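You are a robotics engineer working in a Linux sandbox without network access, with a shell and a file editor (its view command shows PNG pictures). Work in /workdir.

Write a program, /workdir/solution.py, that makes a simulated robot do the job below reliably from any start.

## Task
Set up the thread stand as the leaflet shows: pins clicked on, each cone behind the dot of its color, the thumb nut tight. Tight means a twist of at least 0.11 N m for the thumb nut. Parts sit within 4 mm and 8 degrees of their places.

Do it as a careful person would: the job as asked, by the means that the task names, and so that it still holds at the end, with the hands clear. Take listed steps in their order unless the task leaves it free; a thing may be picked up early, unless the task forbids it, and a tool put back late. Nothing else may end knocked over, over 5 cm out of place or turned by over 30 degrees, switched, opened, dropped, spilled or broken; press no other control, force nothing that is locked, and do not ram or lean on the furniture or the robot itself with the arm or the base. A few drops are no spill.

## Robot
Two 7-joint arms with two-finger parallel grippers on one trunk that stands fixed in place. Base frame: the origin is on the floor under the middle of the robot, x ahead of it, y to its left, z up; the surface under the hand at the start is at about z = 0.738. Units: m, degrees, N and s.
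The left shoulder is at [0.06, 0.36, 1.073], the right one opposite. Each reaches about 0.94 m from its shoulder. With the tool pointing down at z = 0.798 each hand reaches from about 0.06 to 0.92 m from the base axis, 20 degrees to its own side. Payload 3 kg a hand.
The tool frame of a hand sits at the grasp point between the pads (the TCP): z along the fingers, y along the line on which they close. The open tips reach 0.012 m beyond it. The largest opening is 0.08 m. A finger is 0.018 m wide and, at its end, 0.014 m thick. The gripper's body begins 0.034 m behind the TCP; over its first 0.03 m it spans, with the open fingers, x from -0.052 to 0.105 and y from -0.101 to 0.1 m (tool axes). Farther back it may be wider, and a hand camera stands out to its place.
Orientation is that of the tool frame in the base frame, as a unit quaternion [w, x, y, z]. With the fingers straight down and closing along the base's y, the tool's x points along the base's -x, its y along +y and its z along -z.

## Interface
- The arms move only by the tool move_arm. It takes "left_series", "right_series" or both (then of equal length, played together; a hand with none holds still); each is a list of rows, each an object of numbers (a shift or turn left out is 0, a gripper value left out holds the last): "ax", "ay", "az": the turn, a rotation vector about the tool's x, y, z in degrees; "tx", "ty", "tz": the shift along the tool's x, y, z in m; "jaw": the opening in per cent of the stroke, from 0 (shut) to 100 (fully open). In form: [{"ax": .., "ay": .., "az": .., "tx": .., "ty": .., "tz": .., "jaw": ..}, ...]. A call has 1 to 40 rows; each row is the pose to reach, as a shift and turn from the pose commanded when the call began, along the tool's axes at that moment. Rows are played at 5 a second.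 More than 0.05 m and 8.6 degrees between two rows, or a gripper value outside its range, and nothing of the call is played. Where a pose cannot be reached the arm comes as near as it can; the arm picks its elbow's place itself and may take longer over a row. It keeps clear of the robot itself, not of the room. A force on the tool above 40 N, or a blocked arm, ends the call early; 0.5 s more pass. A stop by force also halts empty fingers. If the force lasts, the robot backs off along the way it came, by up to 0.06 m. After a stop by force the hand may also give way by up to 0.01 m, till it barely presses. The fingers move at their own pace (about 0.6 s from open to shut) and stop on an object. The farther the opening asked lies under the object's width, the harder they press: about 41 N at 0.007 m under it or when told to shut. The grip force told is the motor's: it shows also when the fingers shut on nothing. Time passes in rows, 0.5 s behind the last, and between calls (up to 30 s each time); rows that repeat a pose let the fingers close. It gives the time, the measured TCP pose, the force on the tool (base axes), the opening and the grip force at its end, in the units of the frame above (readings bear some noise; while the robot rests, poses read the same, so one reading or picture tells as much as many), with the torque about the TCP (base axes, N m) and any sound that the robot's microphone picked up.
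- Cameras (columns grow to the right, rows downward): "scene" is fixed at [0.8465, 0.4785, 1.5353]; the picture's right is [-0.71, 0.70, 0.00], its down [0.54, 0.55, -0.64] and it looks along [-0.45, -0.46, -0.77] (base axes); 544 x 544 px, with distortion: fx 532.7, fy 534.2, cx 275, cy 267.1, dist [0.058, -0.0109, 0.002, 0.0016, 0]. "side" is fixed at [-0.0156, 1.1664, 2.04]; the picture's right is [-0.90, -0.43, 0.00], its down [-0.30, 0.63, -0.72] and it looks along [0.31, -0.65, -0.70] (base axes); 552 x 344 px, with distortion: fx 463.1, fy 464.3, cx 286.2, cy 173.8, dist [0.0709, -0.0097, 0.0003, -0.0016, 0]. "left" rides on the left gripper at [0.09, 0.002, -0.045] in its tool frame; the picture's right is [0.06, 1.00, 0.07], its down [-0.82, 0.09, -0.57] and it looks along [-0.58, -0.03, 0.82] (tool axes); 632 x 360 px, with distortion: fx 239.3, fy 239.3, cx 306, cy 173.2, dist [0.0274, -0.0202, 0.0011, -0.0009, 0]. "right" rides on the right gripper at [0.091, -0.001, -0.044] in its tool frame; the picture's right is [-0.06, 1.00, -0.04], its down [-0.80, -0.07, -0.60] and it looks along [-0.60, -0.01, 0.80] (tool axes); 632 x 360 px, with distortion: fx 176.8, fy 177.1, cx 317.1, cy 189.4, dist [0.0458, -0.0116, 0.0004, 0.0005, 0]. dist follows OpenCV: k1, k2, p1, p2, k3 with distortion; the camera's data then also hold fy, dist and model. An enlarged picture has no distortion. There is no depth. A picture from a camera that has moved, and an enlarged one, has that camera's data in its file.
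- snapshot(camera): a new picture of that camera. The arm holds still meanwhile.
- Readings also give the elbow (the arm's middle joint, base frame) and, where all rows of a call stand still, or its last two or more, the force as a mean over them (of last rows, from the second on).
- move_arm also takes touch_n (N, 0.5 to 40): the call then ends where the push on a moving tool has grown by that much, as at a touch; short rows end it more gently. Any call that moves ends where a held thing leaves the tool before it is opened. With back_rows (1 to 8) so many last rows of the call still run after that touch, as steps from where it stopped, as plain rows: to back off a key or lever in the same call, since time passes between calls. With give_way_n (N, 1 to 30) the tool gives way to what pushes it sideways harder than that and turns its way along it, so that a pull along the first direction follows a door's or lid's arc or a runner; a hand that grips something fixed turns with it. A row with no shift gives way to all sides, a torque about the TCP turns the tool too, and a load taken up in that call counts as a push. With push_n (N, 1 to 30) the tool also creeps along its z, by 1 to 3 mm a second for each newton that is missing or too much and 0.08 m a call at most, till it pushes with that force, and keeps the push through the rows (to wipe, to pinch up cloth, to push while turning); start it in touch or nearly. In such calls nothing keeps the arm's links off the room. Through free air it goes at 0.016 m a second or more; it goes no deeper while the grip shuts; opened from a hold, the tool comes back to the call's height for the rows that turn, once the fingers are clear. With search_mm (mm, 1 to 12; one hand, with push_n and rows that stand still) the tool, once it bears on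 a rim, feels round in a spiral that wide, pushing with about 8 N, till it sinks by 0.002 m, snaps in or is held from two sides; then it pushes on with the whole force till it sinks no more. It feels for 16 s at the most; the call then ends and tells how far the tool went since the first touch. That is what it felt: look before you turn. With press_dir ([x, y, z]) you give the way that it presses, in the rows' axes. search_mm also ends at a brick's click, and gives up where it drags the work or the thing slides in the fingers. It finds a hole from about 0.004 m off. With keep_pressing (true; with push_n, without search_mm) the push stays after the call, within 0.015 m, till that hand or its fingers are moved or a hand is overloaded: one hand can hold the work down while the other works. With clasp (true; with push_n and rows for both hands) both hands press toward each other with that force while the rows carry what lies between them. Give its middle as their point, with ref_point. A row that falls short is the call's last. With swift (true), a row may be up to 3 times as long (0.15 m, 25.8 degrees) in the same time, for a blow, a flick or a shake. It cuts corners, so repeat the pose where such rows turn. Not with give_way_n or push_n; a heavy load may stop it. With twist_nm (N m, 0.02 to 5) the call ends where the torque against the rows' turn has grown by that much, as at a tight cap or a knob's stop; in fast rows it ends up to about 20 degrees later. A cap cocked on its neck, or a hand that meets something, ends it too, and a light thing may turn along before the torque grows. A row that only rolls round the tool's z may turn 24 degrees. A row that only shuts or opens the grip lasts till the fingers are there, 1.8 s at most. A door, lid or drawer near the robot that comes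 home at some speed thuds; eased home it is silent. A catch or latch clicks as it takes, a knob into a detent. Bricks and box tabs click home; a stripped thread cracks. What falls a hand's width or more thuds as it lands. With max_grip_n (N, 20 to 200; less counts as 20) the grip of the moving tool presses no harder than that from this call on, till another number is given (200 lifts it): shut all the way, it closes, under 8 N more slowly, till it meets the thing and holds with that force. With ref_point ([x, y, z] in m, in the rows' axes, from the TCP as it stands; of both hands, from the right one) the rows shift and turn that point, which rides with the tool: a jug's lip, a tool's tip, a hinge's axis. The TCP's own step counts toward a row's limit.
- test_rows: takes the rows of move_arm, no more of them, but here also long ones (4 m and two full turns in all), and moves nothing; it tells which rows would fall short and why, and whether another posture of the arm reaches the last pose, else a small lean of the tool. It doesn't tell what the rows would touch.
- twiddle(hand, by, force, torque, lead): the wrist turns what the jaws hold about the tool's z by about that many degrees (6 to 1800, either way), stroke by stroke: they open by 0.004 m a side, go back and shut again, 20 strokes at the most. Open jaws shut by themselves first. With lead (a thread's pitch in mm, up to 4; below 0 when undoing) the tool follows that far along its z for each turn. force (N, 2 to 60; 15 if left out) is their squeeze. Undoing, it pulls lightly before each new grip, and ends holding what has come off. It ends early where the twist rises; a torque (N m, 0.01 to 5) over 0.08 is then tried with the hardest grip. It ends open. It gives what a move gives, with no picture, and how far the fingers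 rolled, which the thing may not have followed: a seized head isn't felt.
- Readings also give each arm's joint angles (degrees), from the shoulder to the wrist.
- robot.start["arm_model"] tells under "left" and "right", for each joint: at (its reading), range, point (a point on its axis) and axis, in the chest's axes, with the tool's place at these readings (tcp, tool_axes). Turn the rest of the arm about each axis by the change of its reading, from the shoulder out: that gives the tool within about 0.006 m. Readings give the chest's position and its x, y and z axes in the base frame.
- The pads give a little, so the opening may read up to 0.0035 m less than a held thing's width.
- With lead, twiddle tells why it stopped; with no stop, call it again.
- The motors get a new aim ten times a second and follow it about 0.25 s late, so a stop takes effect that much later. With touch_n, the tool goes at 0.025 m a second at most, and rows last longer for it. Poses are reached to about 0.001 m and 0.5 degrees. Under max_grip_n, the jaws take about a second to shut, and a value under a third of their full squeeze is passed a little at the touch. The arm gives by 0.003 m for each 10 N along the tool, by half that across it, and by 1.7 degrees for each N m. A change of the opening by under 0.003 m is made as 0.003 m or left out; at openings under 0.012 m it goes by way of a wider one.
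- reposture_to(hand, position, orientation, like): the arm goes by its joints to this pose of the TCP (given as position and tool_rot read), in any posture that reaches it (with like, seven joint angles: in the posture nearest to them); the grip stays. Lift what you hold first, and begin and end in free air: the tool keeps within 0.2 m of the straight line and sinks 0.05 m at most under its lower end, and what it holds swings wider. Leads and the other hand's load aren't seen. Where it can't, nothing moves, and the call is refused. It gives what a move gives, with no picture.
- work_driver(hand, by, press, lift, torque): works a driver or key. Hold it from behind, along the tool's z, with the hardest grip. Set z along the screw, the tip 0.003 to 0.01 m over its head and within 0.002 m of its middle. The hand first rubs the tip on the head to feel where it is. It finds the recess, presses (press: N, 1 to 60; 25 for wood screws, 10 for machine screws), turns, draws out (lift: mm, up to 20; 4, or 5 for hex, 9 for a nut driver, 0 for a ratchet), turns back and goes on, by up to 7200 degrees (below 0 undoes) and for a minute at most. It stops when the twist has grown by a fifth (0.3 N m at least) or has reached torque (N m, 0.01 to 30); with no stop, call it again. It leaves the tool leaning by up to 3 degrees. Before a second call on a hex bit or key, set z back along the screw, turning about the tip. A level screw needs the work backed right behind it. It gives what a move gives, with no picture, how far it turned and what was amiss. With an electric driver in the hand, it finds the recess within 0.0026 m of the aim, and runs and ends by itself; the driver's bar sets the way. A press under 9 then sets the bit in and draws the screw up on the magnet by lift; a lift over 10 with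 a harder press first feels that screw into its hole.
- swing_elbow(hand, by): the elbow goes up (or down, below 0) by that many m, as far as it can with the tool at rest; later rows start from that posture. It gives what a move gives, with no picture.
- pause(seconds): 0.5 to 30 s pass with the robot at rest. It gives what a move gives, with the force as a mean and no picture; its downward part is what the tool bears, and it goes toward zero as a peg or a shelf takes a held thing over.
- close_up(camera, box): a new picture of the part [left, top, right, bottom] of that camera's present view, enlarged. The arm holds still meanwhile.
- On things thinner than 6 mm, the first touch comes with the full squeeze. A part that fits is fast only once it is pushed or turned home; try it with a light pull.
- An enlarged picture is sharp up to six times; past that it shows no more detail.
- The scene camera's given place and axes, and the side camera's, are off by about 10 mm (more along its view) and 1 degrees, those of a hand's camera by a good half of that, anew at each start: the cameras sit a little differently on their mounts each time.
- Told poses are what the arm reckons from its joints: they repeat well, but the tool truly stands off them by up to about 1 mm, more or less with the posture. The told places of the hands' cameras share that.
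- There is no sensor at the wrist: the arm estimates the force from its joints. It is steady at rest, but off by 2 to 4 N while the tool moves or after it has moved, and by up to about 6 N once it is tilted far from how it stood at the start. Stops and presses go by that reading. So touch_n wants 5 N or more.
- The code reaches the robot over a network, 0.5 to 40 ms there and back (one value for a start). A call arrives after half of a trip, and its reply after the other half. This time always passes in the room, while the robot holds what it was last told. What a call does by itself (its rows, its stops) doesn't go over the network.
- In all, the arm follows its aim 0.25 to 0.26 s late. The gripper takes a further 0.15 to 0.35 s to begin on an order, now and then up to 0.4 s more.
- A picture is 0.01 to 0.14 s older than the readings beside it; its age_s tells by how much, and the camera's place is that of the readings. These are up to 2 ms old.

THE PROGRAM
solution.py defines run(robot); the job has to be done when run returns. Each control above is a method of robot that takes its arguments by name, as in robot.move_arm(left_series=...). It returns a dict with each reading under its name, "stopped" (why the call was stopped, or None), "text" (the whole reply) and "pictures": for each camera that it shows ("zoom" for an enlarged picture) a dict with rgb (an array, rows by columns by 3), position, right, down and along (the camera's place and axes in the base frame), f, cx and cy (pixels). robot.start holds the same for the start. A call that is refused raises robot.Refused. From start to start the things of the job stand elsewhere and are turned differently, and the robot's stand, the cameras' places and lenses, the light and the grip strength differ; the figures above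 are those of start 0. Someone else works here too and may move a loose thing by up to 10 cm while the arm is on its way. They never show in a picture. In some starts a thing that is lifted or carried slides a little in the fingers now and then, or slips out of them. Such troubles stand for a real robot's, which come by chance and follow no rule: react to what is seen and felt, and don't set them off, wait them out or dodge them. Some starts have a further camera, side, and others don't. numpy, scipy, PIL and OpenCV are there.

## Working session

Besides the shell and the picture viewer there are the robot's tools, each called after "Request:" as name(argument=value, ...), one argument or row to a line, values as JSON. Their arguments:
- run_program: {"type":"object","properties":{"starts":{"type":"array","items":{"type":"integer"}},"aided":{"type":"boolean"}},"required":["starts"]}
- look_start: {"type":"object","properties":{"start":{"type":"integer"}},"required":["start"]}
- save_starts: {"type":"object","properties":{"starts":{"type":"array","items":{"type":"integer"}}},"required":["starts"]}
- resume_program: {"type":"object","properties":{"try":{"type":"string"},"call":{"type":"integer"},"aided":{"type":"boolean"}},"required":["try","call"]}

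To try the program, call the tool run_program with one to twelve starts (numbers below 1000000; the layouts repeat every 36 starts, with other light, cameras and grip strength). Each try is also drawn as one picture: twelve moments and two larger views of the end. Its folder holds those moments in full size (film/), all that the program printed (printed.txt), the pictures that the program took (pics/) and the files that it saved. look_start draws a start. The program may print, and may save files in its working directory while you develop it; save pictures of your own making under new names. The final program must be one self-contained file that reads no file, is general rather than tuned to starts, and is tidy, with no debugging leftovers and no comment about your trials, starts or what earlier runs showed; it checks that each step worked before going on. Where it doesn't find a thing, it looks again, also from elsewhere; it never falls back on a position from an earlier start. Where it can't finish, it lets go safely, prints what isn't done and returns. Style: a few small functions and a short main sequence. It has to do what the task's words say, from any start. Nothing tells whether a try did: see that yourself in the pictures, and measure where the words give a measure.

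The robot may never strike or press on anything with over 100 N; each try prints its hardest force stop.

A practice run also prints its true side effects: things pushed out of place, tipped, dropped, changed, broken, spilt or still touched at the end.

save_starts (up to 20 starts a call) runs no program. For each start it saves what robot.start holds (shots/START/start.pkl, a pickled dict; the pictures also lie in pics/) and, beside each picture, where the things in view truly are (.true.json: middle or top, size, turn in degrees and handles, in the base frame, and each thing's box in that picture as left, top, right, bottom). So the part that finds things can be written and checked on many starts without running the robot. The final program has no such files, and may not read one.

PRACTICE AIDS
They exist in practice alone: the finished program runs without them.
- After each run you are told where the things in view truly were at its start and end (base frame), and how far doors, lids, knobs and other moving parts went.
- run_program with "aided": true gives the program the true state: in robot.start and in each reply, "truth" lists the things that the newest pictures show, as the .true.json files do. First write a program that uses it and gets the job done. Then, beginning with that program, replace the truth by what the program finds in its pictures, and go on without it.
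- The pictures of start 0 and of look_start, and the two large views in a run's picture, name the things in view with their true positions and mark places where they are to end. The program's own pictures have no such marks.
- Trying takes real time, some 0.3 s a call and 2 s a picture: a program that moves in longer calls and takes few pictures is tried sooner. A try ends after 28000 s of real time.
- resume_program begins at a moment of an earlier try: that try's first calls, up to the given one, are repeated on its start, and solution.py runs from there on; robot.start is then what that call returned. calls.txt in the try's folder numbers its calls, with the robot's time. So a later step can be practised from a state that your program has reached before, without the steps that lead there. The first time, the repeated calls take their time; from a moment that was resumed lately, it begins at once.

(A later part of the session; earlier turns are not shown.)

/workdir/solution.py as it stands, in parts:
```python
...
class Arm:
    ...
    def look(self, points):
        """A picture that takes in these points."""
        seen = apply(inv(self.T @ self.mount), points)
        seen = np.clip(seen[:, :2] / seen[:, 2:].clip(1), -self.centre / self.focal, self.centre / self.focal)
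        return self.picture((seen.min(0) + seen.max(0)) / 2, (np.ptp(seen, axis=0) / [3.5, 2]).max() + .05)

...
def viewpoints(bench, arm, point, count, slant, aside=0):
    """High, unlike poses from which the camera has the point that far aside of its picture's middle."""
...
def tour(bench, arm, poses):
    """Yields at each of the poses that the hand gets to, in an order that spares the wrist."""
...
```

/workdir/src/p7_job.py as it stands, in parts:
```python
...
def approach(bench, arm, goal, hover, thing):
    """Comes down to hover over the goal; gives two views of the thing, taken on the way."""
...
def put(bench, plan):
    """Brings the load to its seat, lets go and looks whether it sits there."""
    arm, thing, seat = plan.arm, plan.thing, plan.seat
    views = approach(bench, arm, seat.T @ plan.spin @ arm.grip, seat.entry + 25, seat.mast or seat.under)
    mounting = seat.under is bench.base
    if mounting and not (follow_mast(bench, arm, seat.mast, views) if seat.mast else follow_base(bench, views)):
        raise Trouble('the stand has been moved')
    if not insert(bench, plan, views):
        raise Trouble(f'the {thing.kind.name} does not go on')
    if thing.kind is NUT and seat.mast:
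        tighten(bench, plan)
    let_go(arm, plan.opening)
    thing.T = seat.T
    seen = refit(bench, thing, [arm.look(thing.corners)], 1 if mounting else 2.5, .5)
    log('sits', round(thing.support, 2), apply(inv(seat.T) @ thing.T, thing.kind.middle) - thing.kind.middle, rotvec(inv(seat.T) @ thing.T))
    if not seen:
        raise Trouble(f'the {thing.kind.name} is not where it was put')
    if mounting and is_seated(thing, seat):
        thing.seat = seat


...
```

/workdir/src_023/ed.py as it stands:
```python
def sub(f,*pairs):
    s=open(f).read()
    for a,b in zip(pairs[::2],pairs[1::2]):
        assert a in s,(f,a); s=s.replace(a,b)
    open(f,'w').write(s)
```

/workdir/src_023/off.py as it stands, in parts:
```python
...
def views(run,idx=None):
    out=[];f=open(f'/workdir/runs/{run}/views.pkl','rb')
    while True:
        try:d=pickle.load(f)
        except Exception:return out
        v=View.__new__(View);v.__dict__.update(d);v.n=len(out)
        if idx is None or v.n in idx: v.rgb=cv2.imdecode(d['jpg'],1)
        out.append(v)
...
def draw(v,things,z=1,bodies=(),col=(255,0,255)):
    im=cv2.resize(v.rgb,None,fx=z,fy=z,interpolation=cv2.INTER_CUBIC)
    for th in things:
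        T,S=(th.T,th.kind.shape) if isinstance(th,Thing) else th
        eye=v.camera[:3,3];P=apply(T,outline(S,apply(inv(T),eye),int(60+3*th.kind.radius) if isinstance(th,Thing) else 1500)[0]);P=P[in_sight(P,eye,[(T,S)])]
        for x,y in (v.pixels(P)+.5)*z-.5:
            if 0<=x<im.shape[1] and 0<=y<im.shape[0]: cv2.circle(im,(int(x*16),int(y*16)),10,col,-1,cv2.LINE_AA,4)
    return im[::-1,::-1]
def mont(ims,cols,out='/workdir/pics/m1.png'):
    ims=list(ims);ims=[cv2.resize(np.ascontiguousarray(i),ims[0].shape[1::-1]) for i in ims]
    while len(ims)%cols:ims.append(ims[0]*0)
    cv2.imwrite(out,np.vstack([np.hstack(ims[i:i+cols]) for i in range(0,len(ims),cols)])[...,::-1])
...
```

```bash
cd /workdir/src; cat p5_find.py p6_plan.py; cat wrap.py fumble.py off.py rep.py
```

```text
# ---------------------------------------------------------------- finding things

SEEN = .36      # the share of its outline by which a thing counts as seen


def spot_base(arm, near):
    """The base as the camera sees it from where the hand is, and the view; None if it isn't there."""
    relief = Relief([arm.picture((0, 0), .7)], pose(near, 90 * Z), 4)
    for T in relief.candidates(BASE, 0, 2, 5):
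        view = arm.look(apply(T, BASE.corners))
        ways = [Thing(BASE, T @ pose(turn=turn * Z)) for turn in (0, 180)]
        for base in ways:
            fit(base, [view], [], (3, 3, 12, .5, .5, 1.5), .8, pose(T[:3, 3], swing(Z, (view.camera - T)[:3, 3])))
            fit(base, [view], [], (1, 1, 2, 1, 1, 1))
        base = max(ways, key=lambda way: way.support)
        if base.support > SEEN:
            return base, view
    return None


def find_base(bench):
    """Looks down from one place after another until the base shows."""
    for x, out, arm in product((480, 600, 380), (.5, 1.3), bench.arms):
        y = out * arm.shoulder[1]
        for _ in tour(bench, arm, [pose([x, y, bench.ceiling + 100]) @ DOWN @ pose(turn=15 * Y)]):
            if sighting := spot_base(arm, [x + 100, y, bench.floor]):
                bench.move_base(upright(sighting[0].T))
                return
    raise Trouble('the base was not found')


def calibrate(bench, arm):
    """Finds how the camera truly sits on the hand, from views of the base; tells whether they agree."""
    rough, marks = bench.base.T, BASE.skin[::40]
    stations = [T for aside in (-.6, .6) for T in viewpoints(bench, arm, rough[:3, 3], 4, 38, aside)]
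    sightings = [s for _ in tour(bench, arm, stations) if (s := spot_base(arm, rough[:3, 3] - PLATE * Z))]
    if len(sightings) < 5:
        return False

    def expected(x, view):
        return inv(view.camera @ pose(x[:3], x[3:6])) @ rough @ pose(x[6:9], x[9:])

    def misses(x):
        return 400 * np.ravel([unit(apply(expected(x, view), marks)) - unit(apply(inv(view.camera) @ base.T, marks))
                               for base, view in sightings])

    for _ in range(3):
        best = least_squares(misses, np.zeros(12), loss='soft_l1', f_scale=.3)
        for base, view in sightings:
            base.T = view.camera @ expected(best.x, view)
            fit(base, [view], [], (1, 1, 1, .3, .3, .3))
    if best.fun.std() > .6 or np.percentile([base.support for base, _ in sightings], 25) < SEEN:
        return False
    arm.mount = arm.mount @ pose(best.x[:3], best.x[3:6])
    bench.base.T = upright(rough @ pose(best.x[6:9], best.x[9:]))
    bench.floor = bench.base.T[2, 3] - PLATE
    return True


def upright(T, about=(0, 0, 0)):
    """The pose, tipped about a point of its own until its z axis is plumb."""
    return T @ pose(about, swing(Z, T[2, :3])) @ inv(pose(about))


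def refit(bench, thing, views, spread=1.5, blur=.7):
    """Fits a loose thing; tells whether it was seen."""
    turn = 60 * spread / thing.kind.radius
    fit(thing, views, bench.bodies(thing), (spread, spread, 1.5, 2, 2, turn), blur)
    if thing.T[2, 2] > .997 and thing.kind is not BAR:
        thing.T = upright(thing.T, thing.kind.middle)
    return thing.support > SEEN


def follow_base(bench, views, depth=1.2):
    """Fits the base, and moves all that is mounted along; tells whether it was seen."""
    base = Thing(BASE, bench.base.T)
    seen = fit(base, views, bench.bodies(bench.base), (3, 3, depth, .1, .1, depth)) > .75 * SEEN
    if seen:
        bench.move_base(upright(base.T))
    log('base', round(base.support, 2), bench.base.T[:3, 3], rotvec(base.T))
    return seen


def colour(views, points, bodies):
    """The middling shade of these points, in the views that show them."""
    return np.median(np.concatenate([view.shades(points[None])[0, view.shows(points, bodies)] for view in views]), 0)


def search(bench, views, area, heights):
    """Finds the things whose place is unknown: the best fits that overlap nothing else."""
    missing, guesses = [thing for thing in bench.things if thing.T is None and thing.kind is not BLOCK], []
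    fine, coarse = Relief(views, area, 2), Relief(views, area, 4)
    for kind, height in product(dict.fromkeys(thing.kind for thing in missing), heights):
        relief, count = coarse if kind is LEAFLET else fine, 7 + len(bench.all(kind))
        poses = [seat.T for seat in bench.seats if seat.kind is kind and bench.mat]
        for tilt in kind.rests:
            poses += relief.candidates(kind, tilt, height + {BAR: 6, LEAFLET: -3}.get(kind, 0), count)
        guesses += [guess for T in poses if refit(bench, guess := Thing(kind, T), views, relief.cell)]
    for guess in sorted(guesses, key=lambda guess: -guess.support):
        for thing in missing:
            if thing.T is None and thing.kind is guess.kind and not overlaps(bench, guess):
                thing.T, thing.support = guess.T, guess.support
    for block, (mast,) in zip(bench.all(BLOCK), map(bench.all, MASTS)):
        if block.T is None:
            block.T = mast.T


def overlaps(bench, thing):
    """Whether the thing takes up the room of a known one."""
    if any(seat.kind is thing.kind and is_seated(thing, seat) for seat in bench.free_seats()):
        return any(other.kind is thing.kind and norm(other.middle - thing.middle) < 10 for other in bench.known())
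    return any((gap(a.kind.shape, apply(inv(a.T) @ b.T, b.kind.skin)) < 1.5).mean() > .15
               for other in bench.known(thing, *bench.all(BLOCK)) for a, b in ((thing, other), (other, thing)))


def review(bench, views):
    """Forgets the place of whatever is no longer seen there."""
    if not follow_base(bench, views):
        find_base(bench)
        follow_base(bench, views, 4)
    for thing in bench.known(bench.base, *bench.all(BLOCK), *bench.covered(), *[arm.load for arm in bench.arms]):
        if not refit(bench, thing, views):
            thing.T = None


def read_colours(bench, views):
    """Notes the colour of each cone's thread and of the dot before each cone's seat."""
    thread = CONE.skin[abs(CONE.skin[:, 2] - 40) < 20]
    for cone in bench.all(CONE):
        if cone.T is not None and not cone.seat and not bench.holder(cone):
            cone.colour = colour(views, apply(cone.T, thread), bench.bodies())
    for seat, dot in zip([seat for seat in bench.seats if seat.kind is CONE], DOTS):
        if seat.colour is None:
            points = rings(np.array([line(.2, 2.5, at=dot)]), 8)[0, 0]
            seat.colour = colour(views, apply(bench.base.T, points), bench.bodies())


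def survey(bench):
    """Looks over the whole table, from more and more places, until every thing is found."""
    area = raised(bench.base.T, -PLATE) @ pose(turn=Z * 180 * (bench.base.T[0, 1] < 0))
    for count, slant, heights in ((2, 25, [0]), (3, 35, [0, PLATE]), (4, 30, [0, PLATE])):
        views = []
        for point in apply(area, np.array([(260, 0, 0), (0, -40, 0), (0, 200, 0), (-260, 0, 0)])):
            arm = min(bench.workers, key=lambda arm: norm(arm.shoulder - point))
            for _ in tour(bench, arm, viewpoints(bench, arm, point, count, slant)):
                views += arm.look_around()
        review(bench, views)
        search(bench, views, area, heights)
        read_colours(bench, views)
        log('survey', [(t.kind.name, round(float(t.support), 2) if t.T is not None else None) for t in bench.things])
        if len(bench.known()) == len(bench.things):
            break
    for thing in bench.things:
        if thing.seat and not is_seated(thing, thing.seat):
            thing.seat = None


def get_bearings(bench):
    """Calibrates the cameras of the arms that reach the work, and finds the parts."""
    find_base(bench)
    for arm in sorted(bench.arms, key=lambda arm: norm(arm.shoulder - bench.base.middle)):
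        if norm(arm.shoulder - bench.base.middle) < 930 and (calibrate(bench, arm) or calibrate(bench, arm)):
            bench.workers.append(arm)
    if not bench.workers:
        raise Trouble('the base was not seen clearly')
    survey(bench)
    bench.mat = ConvexHull(bench.cloud(*bench.all(LEAFLET))[:, :2])
    bench.supports = obstacles(thing for thing in bench.known() if thing.kind is BAR)


# ---------------------------------------------------------------- choosing a grip

Plan = namedtuple('Plan', 'cost thing arm grip opening seat spin', defaults=(None, None))
LEANS = (0, 15, -15, 30, -30, 45, -45, -52, 55, -60, 72, -72, 85, -85, 97, -97, 110, -110, 125, -125, 135, -135, 150, -150)
HOVER = 55


def cheapest(plans):
    return min(filter(None, plans), key=lambda plan: plan.cost, default=None)


def first(plans):
    return next(filter(None, plans), None)


def lowest(shape, poses):
    return (poses[:, 2, :3] @ rings(shape, 16).reshape(-1, 3).T).min(1) + poses[:, 2, 3]


def spins(kind):
    return pose(turn=np.arange(0, 360, 360 / kind.turns)[:, None] * Z)


def effort(bench, arm, poses, opening, cloud, lift):
    """How awkward it is to bring the open hand down to each pose from that far above (inf: impossible)."""
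    shape, free, cost = hand(opening), np.zeros(len(poses)), np.full(len(poses), np.inf)
    for k in np.flatnonzero((lowest(shape, poses) > bench.floor - 4) & (lowest(shape[6:], poses) > bench.floor + 3)):
        free[k] = clearance(shape, poses[k], cloud)
    able = np.flatnonzero(free > 1.5)
    if len(able):
        joints, strain = arm.solve(np.r_[poses[able], raised(poses[able], lift)])
        _, axes, pivots = arm.chain(joints)
        for k, worst, axis, elbow, wrist in zip(able, strain.reshape(2, -1).max(0), axes[:, 5], pivots[:, 3], pivots[:, 4]):
            forearm = wrist + np.array([55 * axis, -55 * axis, (elbow - wrist) / 3])
            if forearm[:, 2].min() > bench.floor + 75 and cdist(forearm, cloud).min() > 80:
                cost[k] = worst + 15 / free[k]
    across = (abs(poses[:, 1, 3] - arm.shoulder[1]) - 400).clip(0)
    return cost + across / 100 + 2.5 * abs(poses[:, 2, 0]) + 20 * abs(poses[:, 2, 1])


def grips(bench, thing, cloud, steepest=180):
    """The ways to pick the thing up, as plans without a seat; those that have failed come dearer."""
    kind, arms = thing.kind, sorted(bench.workers, key=lambda arm: norm(arm.shoulder - thing.middle))
    if arm := bench.holder(thing):
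        yield Plan(0, thing, arm, arm.grip, round(arm.opening) + 9)
        return
    leans = [lean for lean in LEANS if abs(lean) <= steepest]
    for lean, (x, z, width, cost), arm in product(leans, kind.grips, arms):
        plain = pose([x, 0, z]) @ DOWN @ pose(turn=lean * Y)
        poses = thing.T @ spins(kind) @ plain
        rise = (thing.corners[:, 2].min() + 1.5 - lowest(hand(width + 11)[:6], poses)).clip(0)
        poses[:, 2, 3] += rise
        poses, cost = poses[rise < 12], cost + rise[rise < 12] / 5
        for tried, T in bench.failures:
            cost += 6 * (arm is tried) * (norm(poses - T, axis=(1, 2)) < 5) * (poses[:, :3, 0] @ T[:3, 0] > .9)
        for opening, dearer in ((width + 11, 0), (width + 6, 4)):
            if len(poses) and clearance(hand(opening), plain, kind.skin) > 2:
                total = cost + dearer + effort(bench, arm, poses, opening, cloud, HOVER)
                if total.min() < np.inf:
                    yield Plan(total.min(), thing, arm, inv(thing.T) @ poses[total.argmin()], opening)
                    break


def plan_move(bench, thing, seats, cloud, ways=None):
    """An easy way to bring the thing to one of the seats in one grip, or None."""
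    plans, turns = [], spins(thing.kind)
    for way in grips(bench, thing, cloud, 60) if ways is None else ways:
        poses = np.concatenate([raised(seat.T, seat.drop) @ turns @ way.grip for seat in seats])
        cost = way.cost + effort(bench, way.arm, poses, way.opening, cloud, seats[0].entry + 25)
        if seats[0].under is bench.base or thing.T[2, 2] < .9:
            cost[poses[:, 2, 0] > .75] = np.inf       # the hand would hide the seat from its camera
        if thing.kind is NUT and seats[0].mast:
            cost[poses[:, 2, 2] > -.995] = np.inf     # the wrist turns it about the tool's own axis
        if cost.min() < np.inf:
            seat, turn = divmod(cost.argmin(), len(turns))
            plans.append(way._replace(cost=cost.min(), seat=seats[seat], spin=turns[turn]))
        if cost.min() < 4 + len(plans) / 2:
            break
    return cheapest(plans)


def free_spots(bench, thing, tilt):
    """Unlike places on the mat where the thing can rest at that tilt, the roomiest first."""
    kind, rest = thing.kind, resting(thing.kind, tilt)
    places = np.mgrid[-360:361:20, -200:201:20, :360:15 if tilt or kind is BAR else 360].reshape(3, -1).T
    poses = raised(bench.base.T, -PLATE) @ pose(places * (X + Y), places * Z) @ rest
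    marks = kind.skin[::len(kind.skin) // 20]
    prints = marks @ poses[:, :2, :3].swapaxes(1, 2) + poses[:, None, :2, 3]
    apart = KDTree(np.r_[bench.cloud(thing), bench.supports][:, :2]).query(prints, distance_upper_bound=80)[0]
    inside = -(prints @ bench.mat.equations[:, :2].T + bench.mat.equations[:, 2]).max(2)
    room = np.minimum(apart, inside + 35).min(1).clip(0, 80)
    traits, chosen = np.c_[places[:, :2] * (.6 if tilt else 1), 70 * poses[:, :2, 1]], []
    for k in np.argsort(norm(places[:, :2], axis=1) / 10 - room):
        if room[k] > 18 and (norm(traits[chosen] - traits[k], axis=1) > 45).all():
            chosen.append(k)
            yield Seat(kind, Thing(kind, poses[k]))


def plan_relay(bench, thing, seats, later):
    """A way to set the thing down where it can be taken on to a seat, past the `later` obstacles; or None.

    It is stood up if that can be done; else it is laid so that it can be mounted or stood up next.
    """
    cloud, stands = bench.cloud(thing), list(islice(free_spots(bench, thing, 0), 60))
    options = [(stands, seats, 75)]
    if thing.T[2, 2] < .9:
        lairs = list(islice(free_spots(bench, thing, thing.kind.rests[-1]), 150))
        options = [(stands, seats, 60), (lairs, seats, 180), (lairs, stands[::5], 180)]
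    for spots, goals, steepest in options:
        ways, plans = sorted(grips(bench, thing, cloud, steepest), key=lambda way: way.cost)[:16], []
        for spot in spots:
            there = len(plans) < 4 and plan_move(bench, thing, [spot], cloud, ways)
            if there and (onward := plan_move(bench, spot.under, goals, later)):
                plans.append(there._replace(cost=there.cost + onward.cost))
        if plans:
            return cheapest(plans)
    return None


def later_cloud(bench, kind, seats):
    """What will be in the way when the turn of these seats has come."""
    filled = list(takewhile(lambda seat: seat.kind is not kind, bench.seats))
    filled += [seat for seat in bench.seats if seat.kind is kind and seat not in seats]
    left = [thing for thing in bench.known() if thing.kind not in {kind, *(seat.kind for seat in filled)}]
    return obstacles(filled + left)




# ---- development wrapper
import builtins as _b, pickle as _pk, time as _t, traceback as _tb
cv2.setNumThreads(1)
np.set_printoptions(suppress=True, precision=1, linewidth=200)
_log = open('log.txt', 'w'); _now = [0, 0]; _VIEWS = open('views.pkl', 'wb'); _nv = [0]
def log(*a): _b.print(f'[{_now[0]:.0f}|c{_now[1]}|v{_nv[0]}]', ' '.join(' '.join(map(str, a)).replace('np.float64', '').replace('array', '').split()), file=_log, flush=True)
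def print(*a): log('PRINT', *a); _b.print(*a)
class _Robot:
    def __init__(s, r): s._r = r; s.start = r.start; s.Refused = r.Refused; s.truth = r.start.get('truth')
    def __getattr__(s, n):
        def f(**k):
            r = getattr(s._r, n)(**k); _now[0] = r.get('time', _now[0]); _now[1] += 1
            if r.get('truth') is not None: s.truth = r['truth']
            e = [l for l in r['text'].split('\n') if l.startswith(('heard',))]
            if r.get('stopped') or e: log(n, 'STOP' if r.get('stopped') else '', str(r.get('stopped') or '')[:160], e or '')
            if n == 'test_rows' and 'fall short' in r['text']: log('short', r['text'][-260:])
            if n == 'twiddle': log([l for l in r['text'].split('\n') if not l.startswith(('time', 'left', 'right', 'chest', 'stops so'))])
            return r
        return f
_pic = Arm.picture
def _picture(s, aim, half):
    v = _pic(s, aim, half); v.n = _nv[0]; _nv[0] += 1
    _pk.dump(dict(jpg=cv2.imencode('.jpg', v.rgb, [cv2.IMWRITE_JPEG_QUALITY, 98, cv2.IMWRITE_JPEG_SAMPLING_FACTOR, 0x111111])[1], lens=v.lens, camera=v.camera, own_hand=v.own_hand, side=s.side, time=_now[0], truth=s.robot.truth, opening=s.opening), _VIEWS); _VIEWS.flush()
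    return v
Arm.picture = _picture
_halts = [0]
def halt(n):
    if n > HALTS: raise SystemError('too many troubles')
HALTS = 2
def describe(b, p):
    _pk.dump(dict(call=_now[1], floor=b.floor, things=[(t.kind.name, t.T, t.support) for t in b.things], seat=[b.seats.index(t.seat) if t.seat else None for t in b.things], colours=[t.colour for t in b.things + b.seats], mat=b.mat.points, supports=b.supports, mounts={a.side: a.mount for a in b.workers}), open(f'scene_{_now[1]}.pkl', 'wb'))
    a = np.degrees(np.arccos(np.clip(-p.grip[2, 2], -1, 1))) * np.sign(p.grip[2, 0])
    return f"{p.thing.kind.name} {p.thing.middle.round()} {p.arm.side} lean {a:.0f} grip {p.grip[:3, 3].round(1)} open {p.opening} cost {p.cost:.0f} -> {p.seat.at if p.seat.under is b.base else ('spot', p.seat.T[:3, 3].round())}"
_run = run
def run(robot):
    _pk.dump(robot.start, open('start.pkl', 'wb'))
    try: _run(_Robot(robot))
    except Exception: print(_tb.format_exc()[-400:])
    log('cpu', round(_t.process_time()))


# ---- development only: lets things fall on the way, to exercise the recovery
import os as _os
_S = int(_os.getcwd().split('start')[-1]); _rng = np.random.default_rng(_S)
_todo = [LOWER if _S % 2 else UPPER, BAR if _S % 4 < 2 else NUT, [PIN, HOLDER, CONE][_S % 3]]
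_go = go
def go(arm, *poses):
    if arm.load and arm.load.kind in _todo:
        _todo.remove(arm.load.kind)
        path = between([arm.T, *poses], 35); k = min(int(_rng.uniform(0, .5) * len(path)), 19)
        rows = arm.series(path[:k + 4])
        for row in rows[arm.side + '_series'][k:]: row['jaw'] = min(100, (arm.opening + 8) / .8)
        arm.read(arm.robot.move_arm(**rows)); arm.read(arm.robot.pause(seconds=1)); arm.jaws(0)
        raise Trouble('FUMBLE')
    _go(arm, *poses)
import sys,pickle,glob,time,re,os
sys.path.insert(0,'/workdir/src')
from lib import *
import lib
np.set_printoptions(suppress=True,precision=2,linewidth=200)
def views(run,idx=None):
    out=[];f=open(f'/workdir/runs/{run}/views.pkl','rb')
    while True:
        try:d=pickle.load(f)
        except Exception:return out
        v=View.__new__(View);v.__dict__.update(d);v.n=len(out)
        if idx is None or v.n in idx: v.rgb=cv2.imdecode(d['jpg'],1)
        out.append(v)
def tags(run,tag):
    return [(int(m[0]),m[1]) for m in re.findall(r'\|v(\d+)\] '+tag+r' (\w+)',open(f'/workdir/runs/{run}/log.txt').read())]
KINDS={'base':BASE,'spool pin':PIN,'holder':HOLDER,'thread cone':CONE,'lower':LOWER,'upper':UPPER,'bar':BAR}
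def truth(s):
    import json
    T={}
    for f in glob.glob(f'/workdir/shots/{s}/pics/*.true.json'):
        for t in json.load(open(f))['things']: T[(t['name'],tuple(t['centre']))]=t
    return things_of(T.values())
def things_of(L):
    out=[]
    for t in L:
        k=[v for n,v in KINDS.items() if n in t['name']]
        if not k: continue
        th=Thing(k[0],pose(np.array(t['centre'])*1000,t['yaw']*Z)@pose(turn=t['tilt']*Y)@pose(-(2 if k[0] is BASE else t['size'][2]*500)*Z));th.name=t['name'];th.tilt=t['tilt'];out.append(th)
    return out
def draw(v,things,z=1,bodies=(),col=(255,0,255)):
    im=cv2.resize(v.rgb,None,fx=z,fy=z,interpolation=cv2.INTER_CUBIC)
    for th in things:
        T,S=(th.T,th.kind.shape) if isinstance(th,Thing) else th
        eye=v.camera[:3,3];P=apply(T,outline(S,apply(inv(T),eye),int(60+3*th.kind.radius) if isinstance(th,Thing) else 1500)[0]);P=P[in_sight(P,eye,[(T,S)])]
        for x,y in (v.pixels(P)+.5)*z-.5:
            if 0<=x<im.shape[1] and 0<=y<im.shape[0]: cv2.circle(im,(int(x*16),int(y*16)),10,col,-1,cv2.LINE_AA,4)
    return im[::-1,::-1]
def mont(ims,cols,out='/workdir/pics/m1.png'):
    ims=list(ims);ims=[cv2.resize(np.ascontiguousarray(i),ims[0].shape[1::-1]) for i in ims]
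    while len(ims)%cols:ims.append(ims[0]*0)
    cv2.imwrite(out,np.vstack([np.hstack(ims[i:i+cols]) for i in range(0,len(ims),cols)])[...,::-1])
def vec(T): return np.r_[T[:3,3],rotvec(T)]
def top(b,extra=(),size=620,sc=.62):
    im=np.full((size*2//3,size,3),255,'u1');c=b.base.T[:2,3]
    px=lambda P:np.int32(np.c_[size/2-(P[:,1]-c[1])*sc,size/3-(P[:,0]-c[0])*sc])
    for T,S,col in [(t.T,t.kind.shape,(0,0,0)) for t in b.known()]+[(T,S,(255,0,0)) for T,S in extra]:
        for r in rings(S,16): cv2.polylines(im,[cv2.convexHull(px(apply(T,r.reshape(-1,3))))],True,col,1,cv2.LINE_AA)
    if hasattr(b,'mat'): cv2.polylines(im,[cv2.convexHull(px(b.mat.points))],True,(0,160,0),1)
    return im
NAMES={k.name:k for k in(BASE,PIN,HOLDER,CONE,LOWER,UPPER,BAR,NUT,BLOCK,LEAFLET)}
lib.log=lambda *a:None
def bench_at(run,call=None):
    fs=sorted(glob.glob(f'/workdir/runs/{run}/scene_*.pkl'),key=lambda f:int(re.search(r'_(\d+).pkl',f)[1]))
    sc=pickle.load(open(fs[0] if call is None else f'/workdir/runs/{run}/scene_{call}.pkl','rb'))
    class R: start=pickle.load(open(f'/workdir/runs/{run}/start.pkl','rb'))
    b=Bench(R);b.floor=sc['floor'];b.mat=ConvexHull(sc['mat']);b.supports=sc['supports']
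    for t,(n,T,s),k in zip(b.things,sc['things'],sc['seat']): t.T,t.support,t.seat=T,s,None if k is None else b.seats[k]
    for t,c in zip(b.things+b.seats,sc['colours']): t.colour=c
    for a in b.arms:
        if a.side in sc['mounts']: a.mount=sc['mounts'][a.side];b.workers.append(a)
    return b
def replay_survey(run,call,v0,v1,lost=()):
    b=bench_at(run,call);V=views(run,range(v0,v1))[v0:v1]
    for k in lost:
        for t in b.all(k):
            if not t.seat: t.T=None
    area = raised(b.base.T, -PLATE) @ pose(turn=Z * 180 * (b.base.T[0, 1] < 0))
    review(b,V);search(b,V,area,[0]);return b,V
def best_view(V,p,k=0):
    s=sorted(V,key=lambda v:norm(v.pixels(p[None])[0]-[316,180]));return s[k]
import sys,re,glob
for d in sorted(glob.glob(f'/workdir/runs/{sys.argv[1]}_start*'),key=lambda d:int(d.split('start')[-1])):
    if len(sys.argv)>2 and d.split('start')[-1] not in sys.argv[2:]: continue
    L=open(d+'/log.txt').read().split('\n'); print('==',d.split('/')[-1],L[-2],'relays',sum('PLAN' in l and 'spot' in l for l in L), 'repost',sum('reposture' in l for l in L),
      'min',{k:min([float(m) for m in re.findall(r'\] '+k+r' ([\d.]+)','\n'.join(L))] or [0]) for k in('sight','base','mast','sits','nut','straight')})
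    plan='';n=0
    for l in L:
        if 'PLAN' in l or 'cpu' in l:
            if n>2: n>3 and print('  tries',n-1,plan[:70])
            plan=l;n=0
        n+='] grip [' in l
        if 'Not done' in l: pass
        elif 'PRINT' in l: print('  ',re.sub(r'grip.*cost','',plan)[:75],'=>',l.split('PRINT')[1][-90:].replace('; looking again',''))
        elif ('STOP' in l and 'as was asked' not in l and 'rose to the torque' not in l) or ('heard' in l and 'snap' not in l): 'left the tool' in l or 'STOP' not in l or print('    ',l[:130])
        elif '] straight' in l: print('    ',l.split(']',1)[1])
```

```bash
cd /workdir/src; grep -n "upper mast" ../runs/024_start100/log.txt | grep -v survey | head; awk '/v27[0-9]\]|v28[0-5]\]/' ../runs/024_start100/log.txt | cut -c1-200 | head -30; ls ../runs/024_start100/scene_*; cat > /tmp/a.py <<'E'
from off import *
V=views('024_start100',range(275,287))
mont([draw(v,[]) for v in V[275:287]],3)
E
cp /tmp/a.py a.py; python a.py
```

```text
240:[990|c644|v234] PLAN upper mast [ 557. -331. 819.] right lean -0 grip [-0. 0. 96.] open 28 cost 3 -> [ 0 44 92]
251:[1063|c718|v269] PLAN upper mast [ 634. -275. 765.] right lean -85 grip [-5.9 0. 8.1] open 23 cost 24 -> ('spot', ([ 389., -178., 764.]))
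261:[1116|c742|v276] PLAN upper mast [ 428. -131. 762.] right lean -60 grip [-6.2 -0. 96.1] open 28 cost 8 -> [ 0 44 92]
272:[1195|c821|v315] PLAN upper mast [ 373. -358. 1269.] right lean -60 grip [-7.5 -0.9 96.9] open 25 cost 4 -> [ 0 44 92]
283:[1274|c895|v351] PLAN upper mast [ 373. -358. 1269.] right lean -60 grip [-7.5 -0.9 96.9] open 25 cost 4 -> [ 0 44 92]
[1094|c727|v271] sight 0.7 [ 0.9 0.6 -1.6] [ 0.8 -1.2 -0.1] over floor -3.1
[1099|c728|v271] lower [0.1 0.5 1.2] [-2.7 0.1 6.1]
[1103|c731|v272] grip [((0.67), ([-1.2, 0.5, -1.7]), ([-0.2, 1.4, 0.2])), ((0.78), ([-2.5, 0.9, -0.7]), ([ 0.2, 5.2, -1.1]))] 11.5
[1107|c733|v272] joints [ 31. -3. -2. 160. 1. 23. -21.] [ 21. 0. -22. -0. -3. 0. 2.] drift 3
[1108|c737|v275] grip [((0.76), ([ 0.3, -0.2, -0.5]), ([-0.2, -2.2, 0.3])), ((0.8), ([ 1.3, -0.2, -1. ]), ([-0.4, -2.6, 0.7]))] 11.5
[1111|c738|v275] lower [ 0.1 -0.5 -0.6] [ 0.2 -0.2 0.6]
[1112|c739|v275] lower [0.5 0.4 0.6] [ 0.7 -0.2 1. ]
[1116|c742|v276] sits 0.71 [ 2.6 0.5 -0.8] [-2.6 -1.4 -0.4]
[1116|c742|v276] PLAN upper mast [ 428. -131. 762.] right lean -60 grip [-6.2 -0. 96.1] open 28 cost 8 -> [ 0 44 92]
[1121|c745|v276] joints [ 41. 16. -4. 123. -8. 68. -12.] [ 31. -2. -32. 0. 9. -2. -7.] drift 11
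[1122|c748|v278] sight 0.76 [-1.4 -1.1 0.3] [0.6 1.1 0. ] over floor -3.4
[1127|c749|v278] lower [0.4 0.1 1.7] [-1.1 -2.1 7.3]
[1131|c752|v279] grip [((0.73), ([ 0.2, -0. , -0.4]), ([-0.4, 0.4, 0.6])), ((0.72), ([ 0. , -0.3, -0.4]), ([-0.5, 1.1, 0.8]))] 16.400000000000002
[1135|c754|v279] joints [ 13. 7. 5. 120. 97. 26. -114.] [-11. -0. 12. -0. -1. -1. -0.] drift 1
[1142|c762|v283] mast 0.06 [-0.1 -0.2 -0.3] [ 0. 0. -1.6]
[1142|c762|v283] PRINT the stand has been moved; looking again
[1142|c762|v283] None
../runs/024_start100/scene_137.pkl
../runs/024_start100/scene_215.pkl
../runs/024_start100/scene_241.pkl
../runs/024_start100/scene_272.pkl
../runs/024_start100/scene_303.pkl
../runs/024_start100/scene_329.pkl
../runs/024_start100/scene_354.pkl
../runs/024_start100/scene_434.pkl
../runs/024_start100/scene_462.pkl
../runs/024_start100/scene_487.pkl
../runs/024_start100/scene_511.pkl
../runs/024_start100/scene_532.pkl
../runs/024_start100/scene_556.pkl
../runs/024_start100/scene_577.pkl
../runs/024_start100/scene_598.pkl
../runs/024_start100/scene_619.pkl
../runs/024_start100/scene_644.pkl
../runs/024_start100/scene_718.pkl
../runs/024_start100/scene_742.pkl
../runs/024_start100/scene_821.pkl
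../runs/024_start100/scene_895.pkl
```

View /workdir/pics/m1.png

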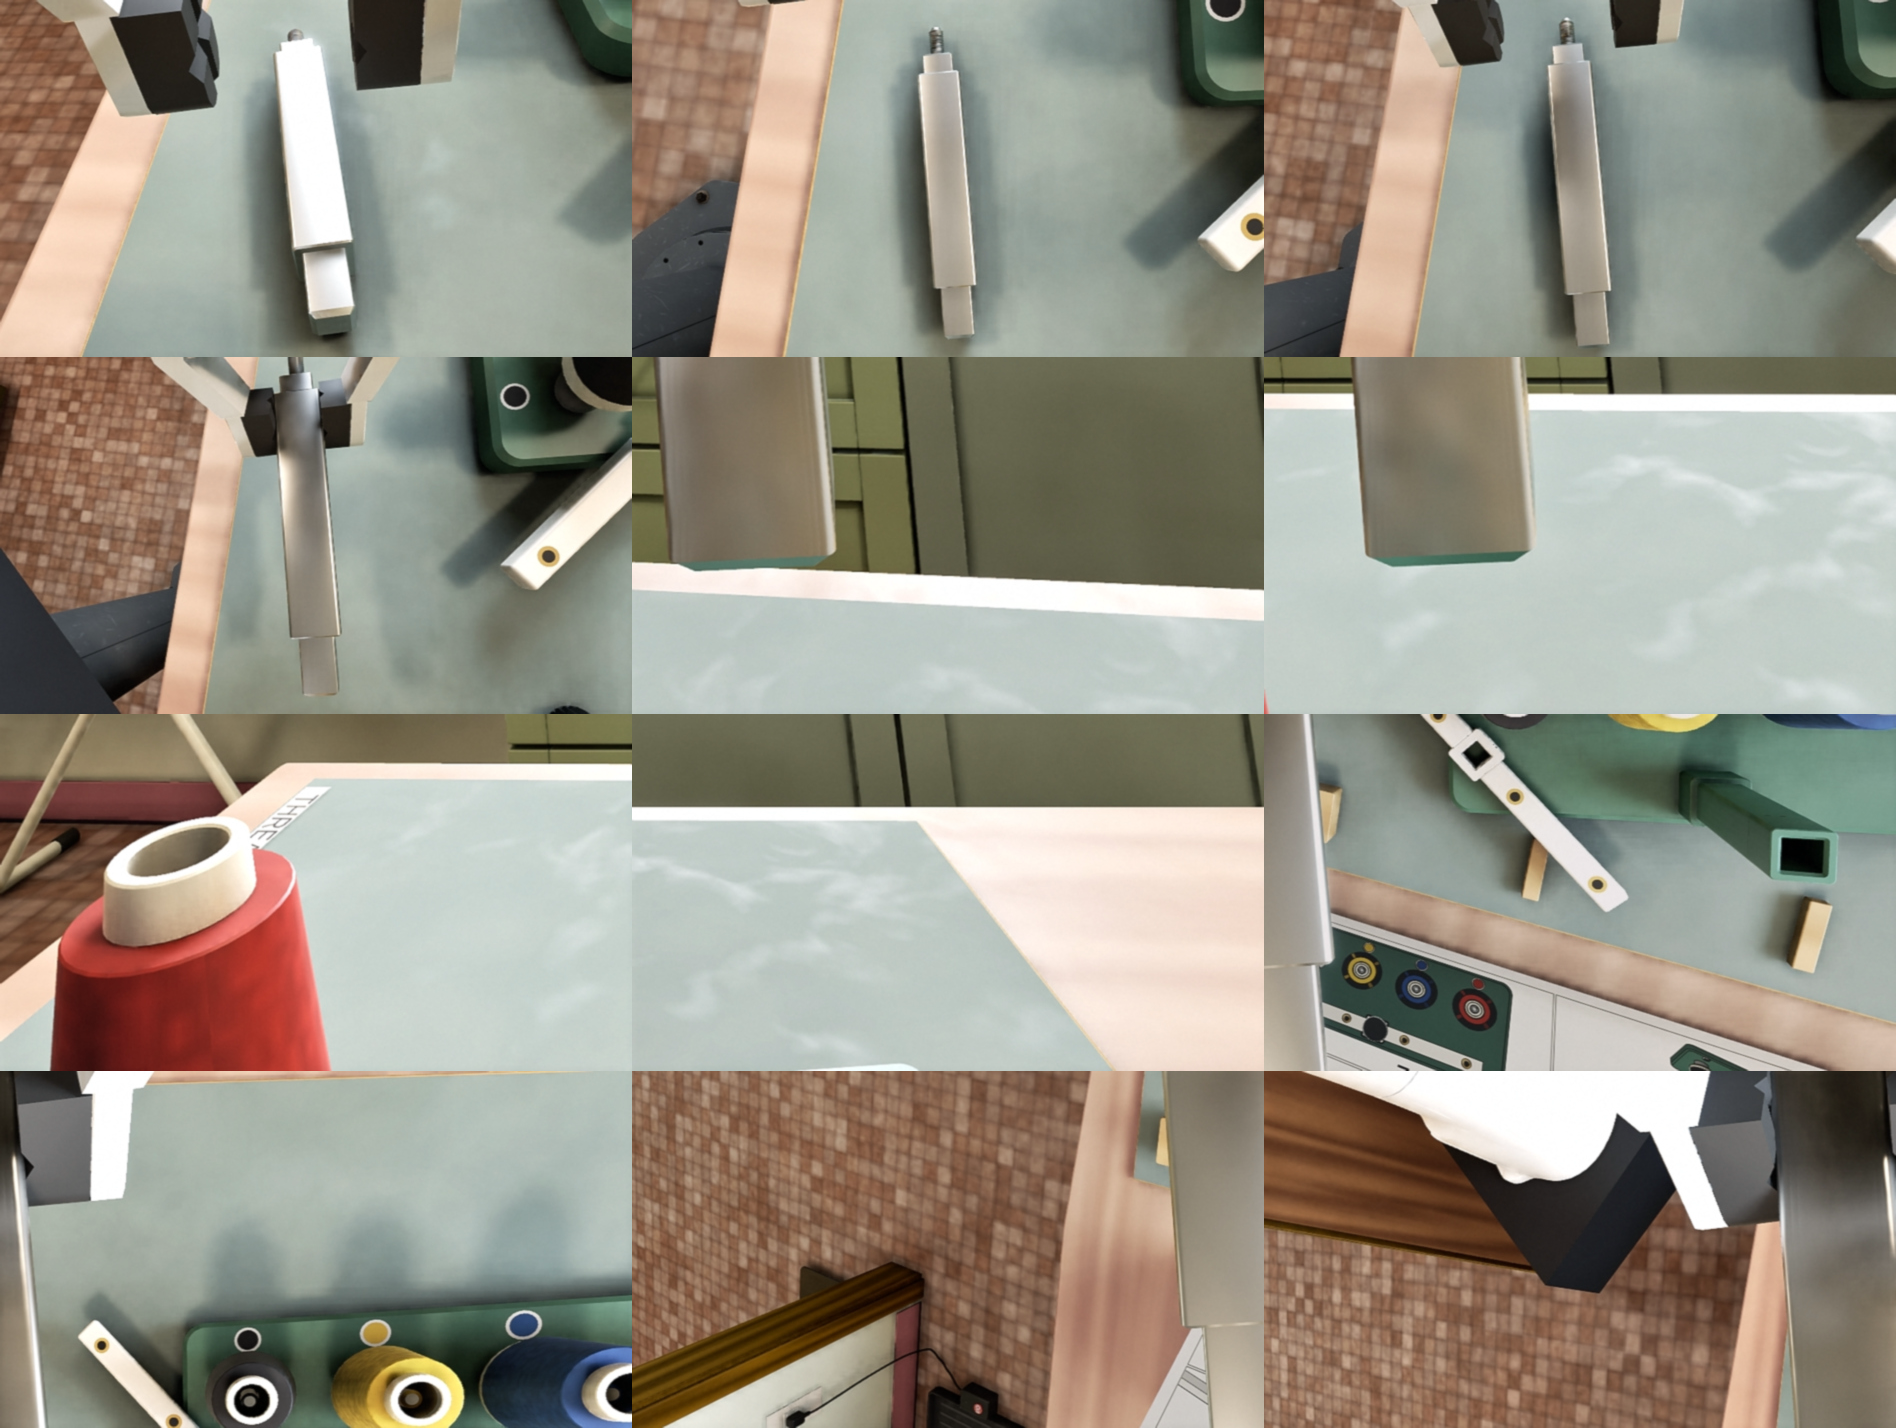

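```bash
cd /workdir/src; rm a.py; cp -r ../src ../src_024; cat ed.py; python - <<'E'
from ed import sub
sub('p7_job.py','''    views = approach(bench, arm, seat.T @ plan.spin @ arm.grip, seat.entry + 25, seat.mast or seat.under)
    mounting = seat.under is bench.base
''','''    goal, target, mounting = seat.T @ plan.spin @ arm.grip, seat.mast or seat.under, seat.under is bench.base
    views = []
    if mounting and goal[2, 0] < -.6:       # leaning this far, the camera looks past the seat
        views = [arm.look(target.corners) for _ in tour(bench, arm, viewpoints(bench, arm, target.middle, 3, 30, .6))]
    views += approach(bench, arm, goal, seat.entry + 25, target)
''')
E
../build.sh wrap.py fumble.py; grep -n "leaning this far" ../solution.py
```

```text
def sub(f,*pairs):
    s=open(f).read()
    for a,b in zip(pairs[::2],pairs[1::2]):
        assert a in s,(f,a); s=s.replace(a,b)
    open(f,'w').write(s)
1138:    if mounting and goal[2, 0] < -.6:       # leaning this far, the camera looks past the seat
```

Request:
run_program(
  starts=[100,104,110,114],
  aided=true,
)

```text
start 100: the program ran to its end; ended at 1672 s after 1044 calls; force stops 0; side effects: none; picture: runs/025_start100/film.png
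truly, at the start (base frame, m): thread stand base middle [0.655, -0.111, 0.775], turned -130.0 degrees; cone holder middle [0.376, -0.213, 0.774], turned 81.0 degrees; red thread cone middle [0.865, -0.007, 0.794], turned 34.0 degrees; cone holder middle [0.342, -0.113, 0.772], turned -115.0 degrees; blue thread cone middle [0.863, 0.09, 0.794], turned -108.0 degrees; cone holder middle [0.605, -0.316, 0.774], turned 65.0 degrees; yellow thread cone middle [0.808, 0.15, 0.794], turned -23.0 degrees; cone holder middle [0.324, -0.225, 0.774], turned 83.0 degrees; black thread cone middle [0.762, 0.047, 0.794], turned -57.0 degrees; lower mast middle [0.496, -0.383, 0.811], turned -40.0 degrees; upper mast middle [0.557, -0.332, 0.819], turned 120.0 degrees; thread guide bar middle [0.725, -0.182, 0.768], turned -136.0 degrees; spool pin middle [0.691, 0.107, 0.764], turned 3.0 degrees; spool pin middle [0.583, 0.029, 0.795], turned -88.0 degrees; spool pin middle [0.555, -0.021, 0.764], turned -147.0 degrees; spool pin middle [0.472, -0.052, 0.795], turned -133.0 degrees
truly, at the end (base frame, m): thread stand base middle [0.655, -0.111, 0.775], turned -130.0 degrees; cone holder middle [0.704, -0.022, 0.805], turned 155.0 degrees; red thread cone middle [0.704, -0.022, 0.829], turned -41.0 degrees; cone holder middle [0.662, -0.074, 0.805], turned 6.0 degrees; blue thread cone middle [0.661, -0.074, 0.829], turned 176.0 degrees; cone holder middle [0.62, -0.124, 0.806], turned 96.0 degrees; yellow thread cone middle [0.62, -0.124, 0.829], turned 7.0 degrees; cone holder middle [0.578, -0.175, 0.806], turned 23.0 degrees; black thread cone middle [0.578, -0.175, 0.829], turned -72.0 degrees; lower mast middle [0.689, -0.139, 0.83], turned 51.0 degrees; upper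 mast middle [0.689, -0.139, 0.928], turned -128.0 degrees; thread guide bar middle [0.689, -0.139, 0.975], turned 49.0 degrees; spool pin middle [0.578, -0.175, 0.814], turned -114.0 degrees; spool pin middle [0.704, -0.023, 0.814], turned 134.0 degrees; spool pin middle [0.62, -0.125, 0.814], turned 110.0 degrees; spool pin middle [0.662, -0.074, 0.813], turned 43.0 degrees
FUMBLE; looking again
it found no way there; nothing moved; looking again
FUMBLE; looking again
FUMBLE; looking again

start 104: the program ran to its end; ended at 1598 s after 1053 calls; force stops 0; side effects: thread board is still touched; picture: runs/025_start104/film.png
truly, at the start (base frame, m): thread stand base middle [0.647, 0.015, 0.761], turned -134.0 degrees; cone holder middle [0.433, -0.016, 0.76], turned -167.0 degrees; red thread cone middle [0.806, 0.218, 0.78], turned 64.0 degrees; cone holder middle [0.417, -0.163, 0.76], turned 34.0 degrees; blue thread cone middle [0.897, 0.259, 0.78], turned 108.0 degrees; cone holder middle [0.498, -0.107, 0.76], turned 125.0 degrees; yellow thread cone middle [0.829, 0.304, 0.78], turned 60.0 degrees; cone holder middle [0.499, -0.211, 0.76], turned -138.0 degrees; black thread cone middle [0.903, 0.145, 0.78], turned -130.0 degrees; lower mast middle [0.638, -0.219, 0.797], turned -133.0 degrees; upper mast middle [0.583, -0.277, 0.805], turned 142.0 degrees; thread guide bar middle [0.789, -0.069, 0.754], turned -138.0 degrees; spool pin middle [0.734, 0.22, 0.75], turned -54.0 degrees; spool pin middle [0.609, 0.134, 0.781], turned -70.0 degrees; spool pin middle [0.575, 0.101, 0.781], turned -103.0 degrees; spool pin middle [0.507, 0.046, 0.781], turned -108.0 degrees
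truly, at the end (base frame, m): thread stand base middle [0.647, 0.015, 0.761], turned -134.0 degrees; cone holder middle [0.703, 0.099, 0.791], turned 75.0 degrees; red thread cone middle [0.703, 0.099, 0.815], turned -74.0 degrees; cone holder middle [0.657, 0.05, 0.792], turned 155.0 degrees; blue thread cone middle [0.658, 0.05, 0.815], turned 18.0 degrees; cone holder middle [0.612, 0.003, 0.792], turned -127.0 degrees; yellow thread cone middle [0.611, 0.003, 0.816], turned 44.0 degrees; cone holder middle [0.566, -0.044, 0.792], turned -166.0 degrees; black thread cone middle [0.566, -0.044, 0.815], turned -99.0 degrees; lower mast middle [0.68, -0.016, 0.816], turned -43.0 degrees; upper mast middle [0.691, -0.124, 0.75], turned 122.0 degrees; thread guide bar middle [0.789, -0.069, 0.754], turned -138.0 degrees; spool pin middle [0.703, 0.099, 0.799], turned 130.0 degrees; spool pin middle [0.612, 0.003, 0.8], turned -129.0 degrees; spool pin middle [0.657, 0.051, 0.8], turned 91.0 degrees; spool pin middle [0.566, -0.044, 0.8], turned 114.0 degrees
the left hand was stopped on its way; looking again
the pin did not come up; looking again
the right hand was stopped on its way; looking again
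the holder has been moved; looking again
FUMBLE; looking again
FUMBLE; looking again
the hand met something at the upper mast; looking again
the hand met something at the upper mast; looking again
_Robot(robot))
         ~~~~^^^^^^^^^^^^^^^
  File "solution.py", line 1297, in run
    assemble(bench)
    ~~~~~~~~^^^^^^^
  File "solution.py", line 1254, in assemble
    log(halt(mishaps))
        ~~~~^^^^^^^^^
  File "solution.py", line 1336, in halt
    if n > HALTS: raise SystemError('too many troubles')
                  ^^^^^^^^^^^^^^^^^^^^^^^^^^^^^^^^^^^^^^
SystemError: too many troubles

start 110: the program ran to its end; ended at 1610 s after 1179 calls; force stops 0; side effects: none; picture: runs/025_start110/film.png
truly, at the start (base frame, m): thread stand base middle [0.691, 0.023, 0.763], turned -134.0 degrees; cone holder middle [0.422, -0.183, 0.762], turned 60.0 degrees; red thread cone middle [0.877, 0.234, 0.782], turned -69.0 degrees; cone holder middle [0.599, -0.342, 0.762], turned -32.0 degrees; blue thread cone middle [0.842, 0.315, 0.782], turned 55.0 degrees; cone holder middle [0.533, -0.294, 0.762], turned -84.0 degrees; yellow thread cone middle [0.884, 0.164, 0.782], turned 66.0 degrees; cone holder middle [0.46, -0.134, 0.762], turned 61.0 degrees; black thread cone middle [0.792, 0.189, 0.782], turned 11.0 degrees; lower mast middle [0.6, -0.293, 0.799], turned -136.0 degrees; upper mast middle [0.649, -0.23, 0.807], turned 52.0 degrees; thread guide bar middle [0.773, -0.036, 0.754], turned 42.0 degrees; spool pin middle [0.659, 0.182, 0.752], turned 173.0 degrees; spool pin middle [0.593, 0.106, 0.783], turned 91.0 degrees; spool pin middle [0.576, 0.042, 0.783], turned -102.0 degrees; spool pin middle [0.493, -0.033, 0.752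], turned 152.0 degrees
truly, at the end (base frame, m): thread stand base middle [0.691, 0.023, 0.763], turned -134.0 degrees; cone holder middle [0.746, 0.107, 0.793], turned 90.0 degrees; red thread cone middle [0.747, 0.106, 0.817], turned -10.0 degrees; cone holder middle [0.701, 0.059, 0.793], turned -51.0 degrees; blue thread cone middle [0.609, -0.035, 0.817], turned 67.0 degrees; cone holder middle [0.655, 0.011, 0.793], turned 124.0 degrees; yellow thread cone middle [0.655, 0.01, 0.817], turned -16.0 degrees; cone holder middle [0.609, -0.036, 0.793], turned -145.0 degrees; black thread cone middle [0.701, 0.059, 0.817], turned 76.0 degrees; lower mast middle [0.723, -0.008, 0.818], turned -134.0 degrees; upper mast middle [0.647, -0.087, 0.77], turned -156.0 degrees; thread guide bar middle [0.624, -0.163, 0.748], turned 1.0 degrees; spool pin middle [0.747, 0.107, 0.801], turned 151.0 degrees; spool pin middle [0.655, 0.011, 0.801], turned -89.0 degrees; spool pin middle [0.61, -0.036, 0.801], turned 15.0 degrees; spool pin middle [0.701, 0.058, 0.801], turned -58.0 degrees
FUMBLE; looking again
FUMBLE; looking again
the next upper mast cannot be found or reached; looking again
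the next upper mast cannot be found or reached; looking again
_Robot(robot))
         ~~~~^^^^^^^^^^^^^^^
  File "solution.py", line 1297, in run
    assemble(bench)
    ~~~~~~~~^^^^^^^
  File "solution.py", line 1254, in assemble
    log(halt(mishaps))
        ~~~~^^^^^^^^^
  File "solution.py", line 1336, in halt
    if n > HALTS: raise SystemError('too many troubles')
                  ^^^^^^^^^^^^^^^^^^^^^^^^^^^^^^^^^^^^^^
SystemError: too many troubles

start 114: the program ran to its end; ended at 1569 s after 954 calls; force stops 0; side effects: none; picture: runs/025_start114/film.png
truly, at the start (base frame, m): thread stand base middle [0.681, 0.013, 0.766], turned -133.0 degrees; cone holder middle [0.48, -0.275, 0.763], turned -55.0 degrees; red thread cone middle [0.918, 0.232, 0.785], turned -103.0 degrees; cone holder middle [0.349, -0.118, 0.765], turned 89.0 degrees; blue thread cone middle [0.915, 0.15, 0.785], turned 164.0 degrees; cone holder middle [0.435, -0.078, 0.765], turned -82.0 degrees; yellow thread cone middle [0.814, 0.197, 0.785], turned 16.0 degrees; cone holder middle [0.526, -0.141, 0.765], turned -11.0 degrees; black thread cone middle [0.81, 0.318, 0.785], turned 31.0 degrees; lower mast middle [0.586, -0.29, 0.802], turned -141.0 degrees; upper mast middle [0.638, -0.23, 0.81], turned 58.0 degrees; thread guide bar middle [0.792, -0.039, 0.759], turned -138.0 degrees; spool pin middle [0.702, 0.226, 0.755], turned -147.0 degrees; spool pin middle [0.615, 0.112, 0.786], turned 148.0 degrees; spool pin middle [0.551, 0.066, 0.786], turned -57.0 degrees; spool pin middle [0.521, 0.009, 0.786], turned 15.0 degrees
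truly, at the end (base frame, m): thread stand base middle [0.681, 0.013, 0.766], turned -133.0 degrees; cone holder middle [0.646, 0.001, 0.797], turned 79.0 degrees; red thread cone middle [0.736, 0.099, 0.82], turned -148.0 degrees; cone holder middle [0.735, 0.098, 0.797], turned -17.0 degrees; blue thread cone middle [0.691, 0.049, 0.82], turned 74.0 degrees; cone holder middle [0.69, 0.049, 0.797], turned 173.0 degrees; yellow thread cone middle [0.647, 0.001, 0.82], turned 31.0 degrees; cone holder middle [0.6, -0.047, 0.796], turned -43.0 degrees; black thread cone middle [0.6, -0.047, 0.82], turned 106.0 degrees; lower mast middle [0.713, -0.017, 0.821], turned -46.0 degrees; upper mast middle [0.713, -0.017, 0.919], turned -42.0 degrees; thread guide bar middle [0.713, -0.017, 0.966], turned 45.0 degrees; spool pin middle [0.6, -0.048, 0.804], turned 122.0 degrees; spool pin middle [0.646, 0.001, 0.805], turned 73.0 degrees; spool pin middle [0.735, 0.097, 0.805], turned -178.0 degrees; spool pin middle [0.69, 0.049, 0.805], turned -88.0 degrees
FUMBLE; looking again
it found no way there; nothing moved; looking again
FUMBLE; looking again
FUMBLE; looking again
```

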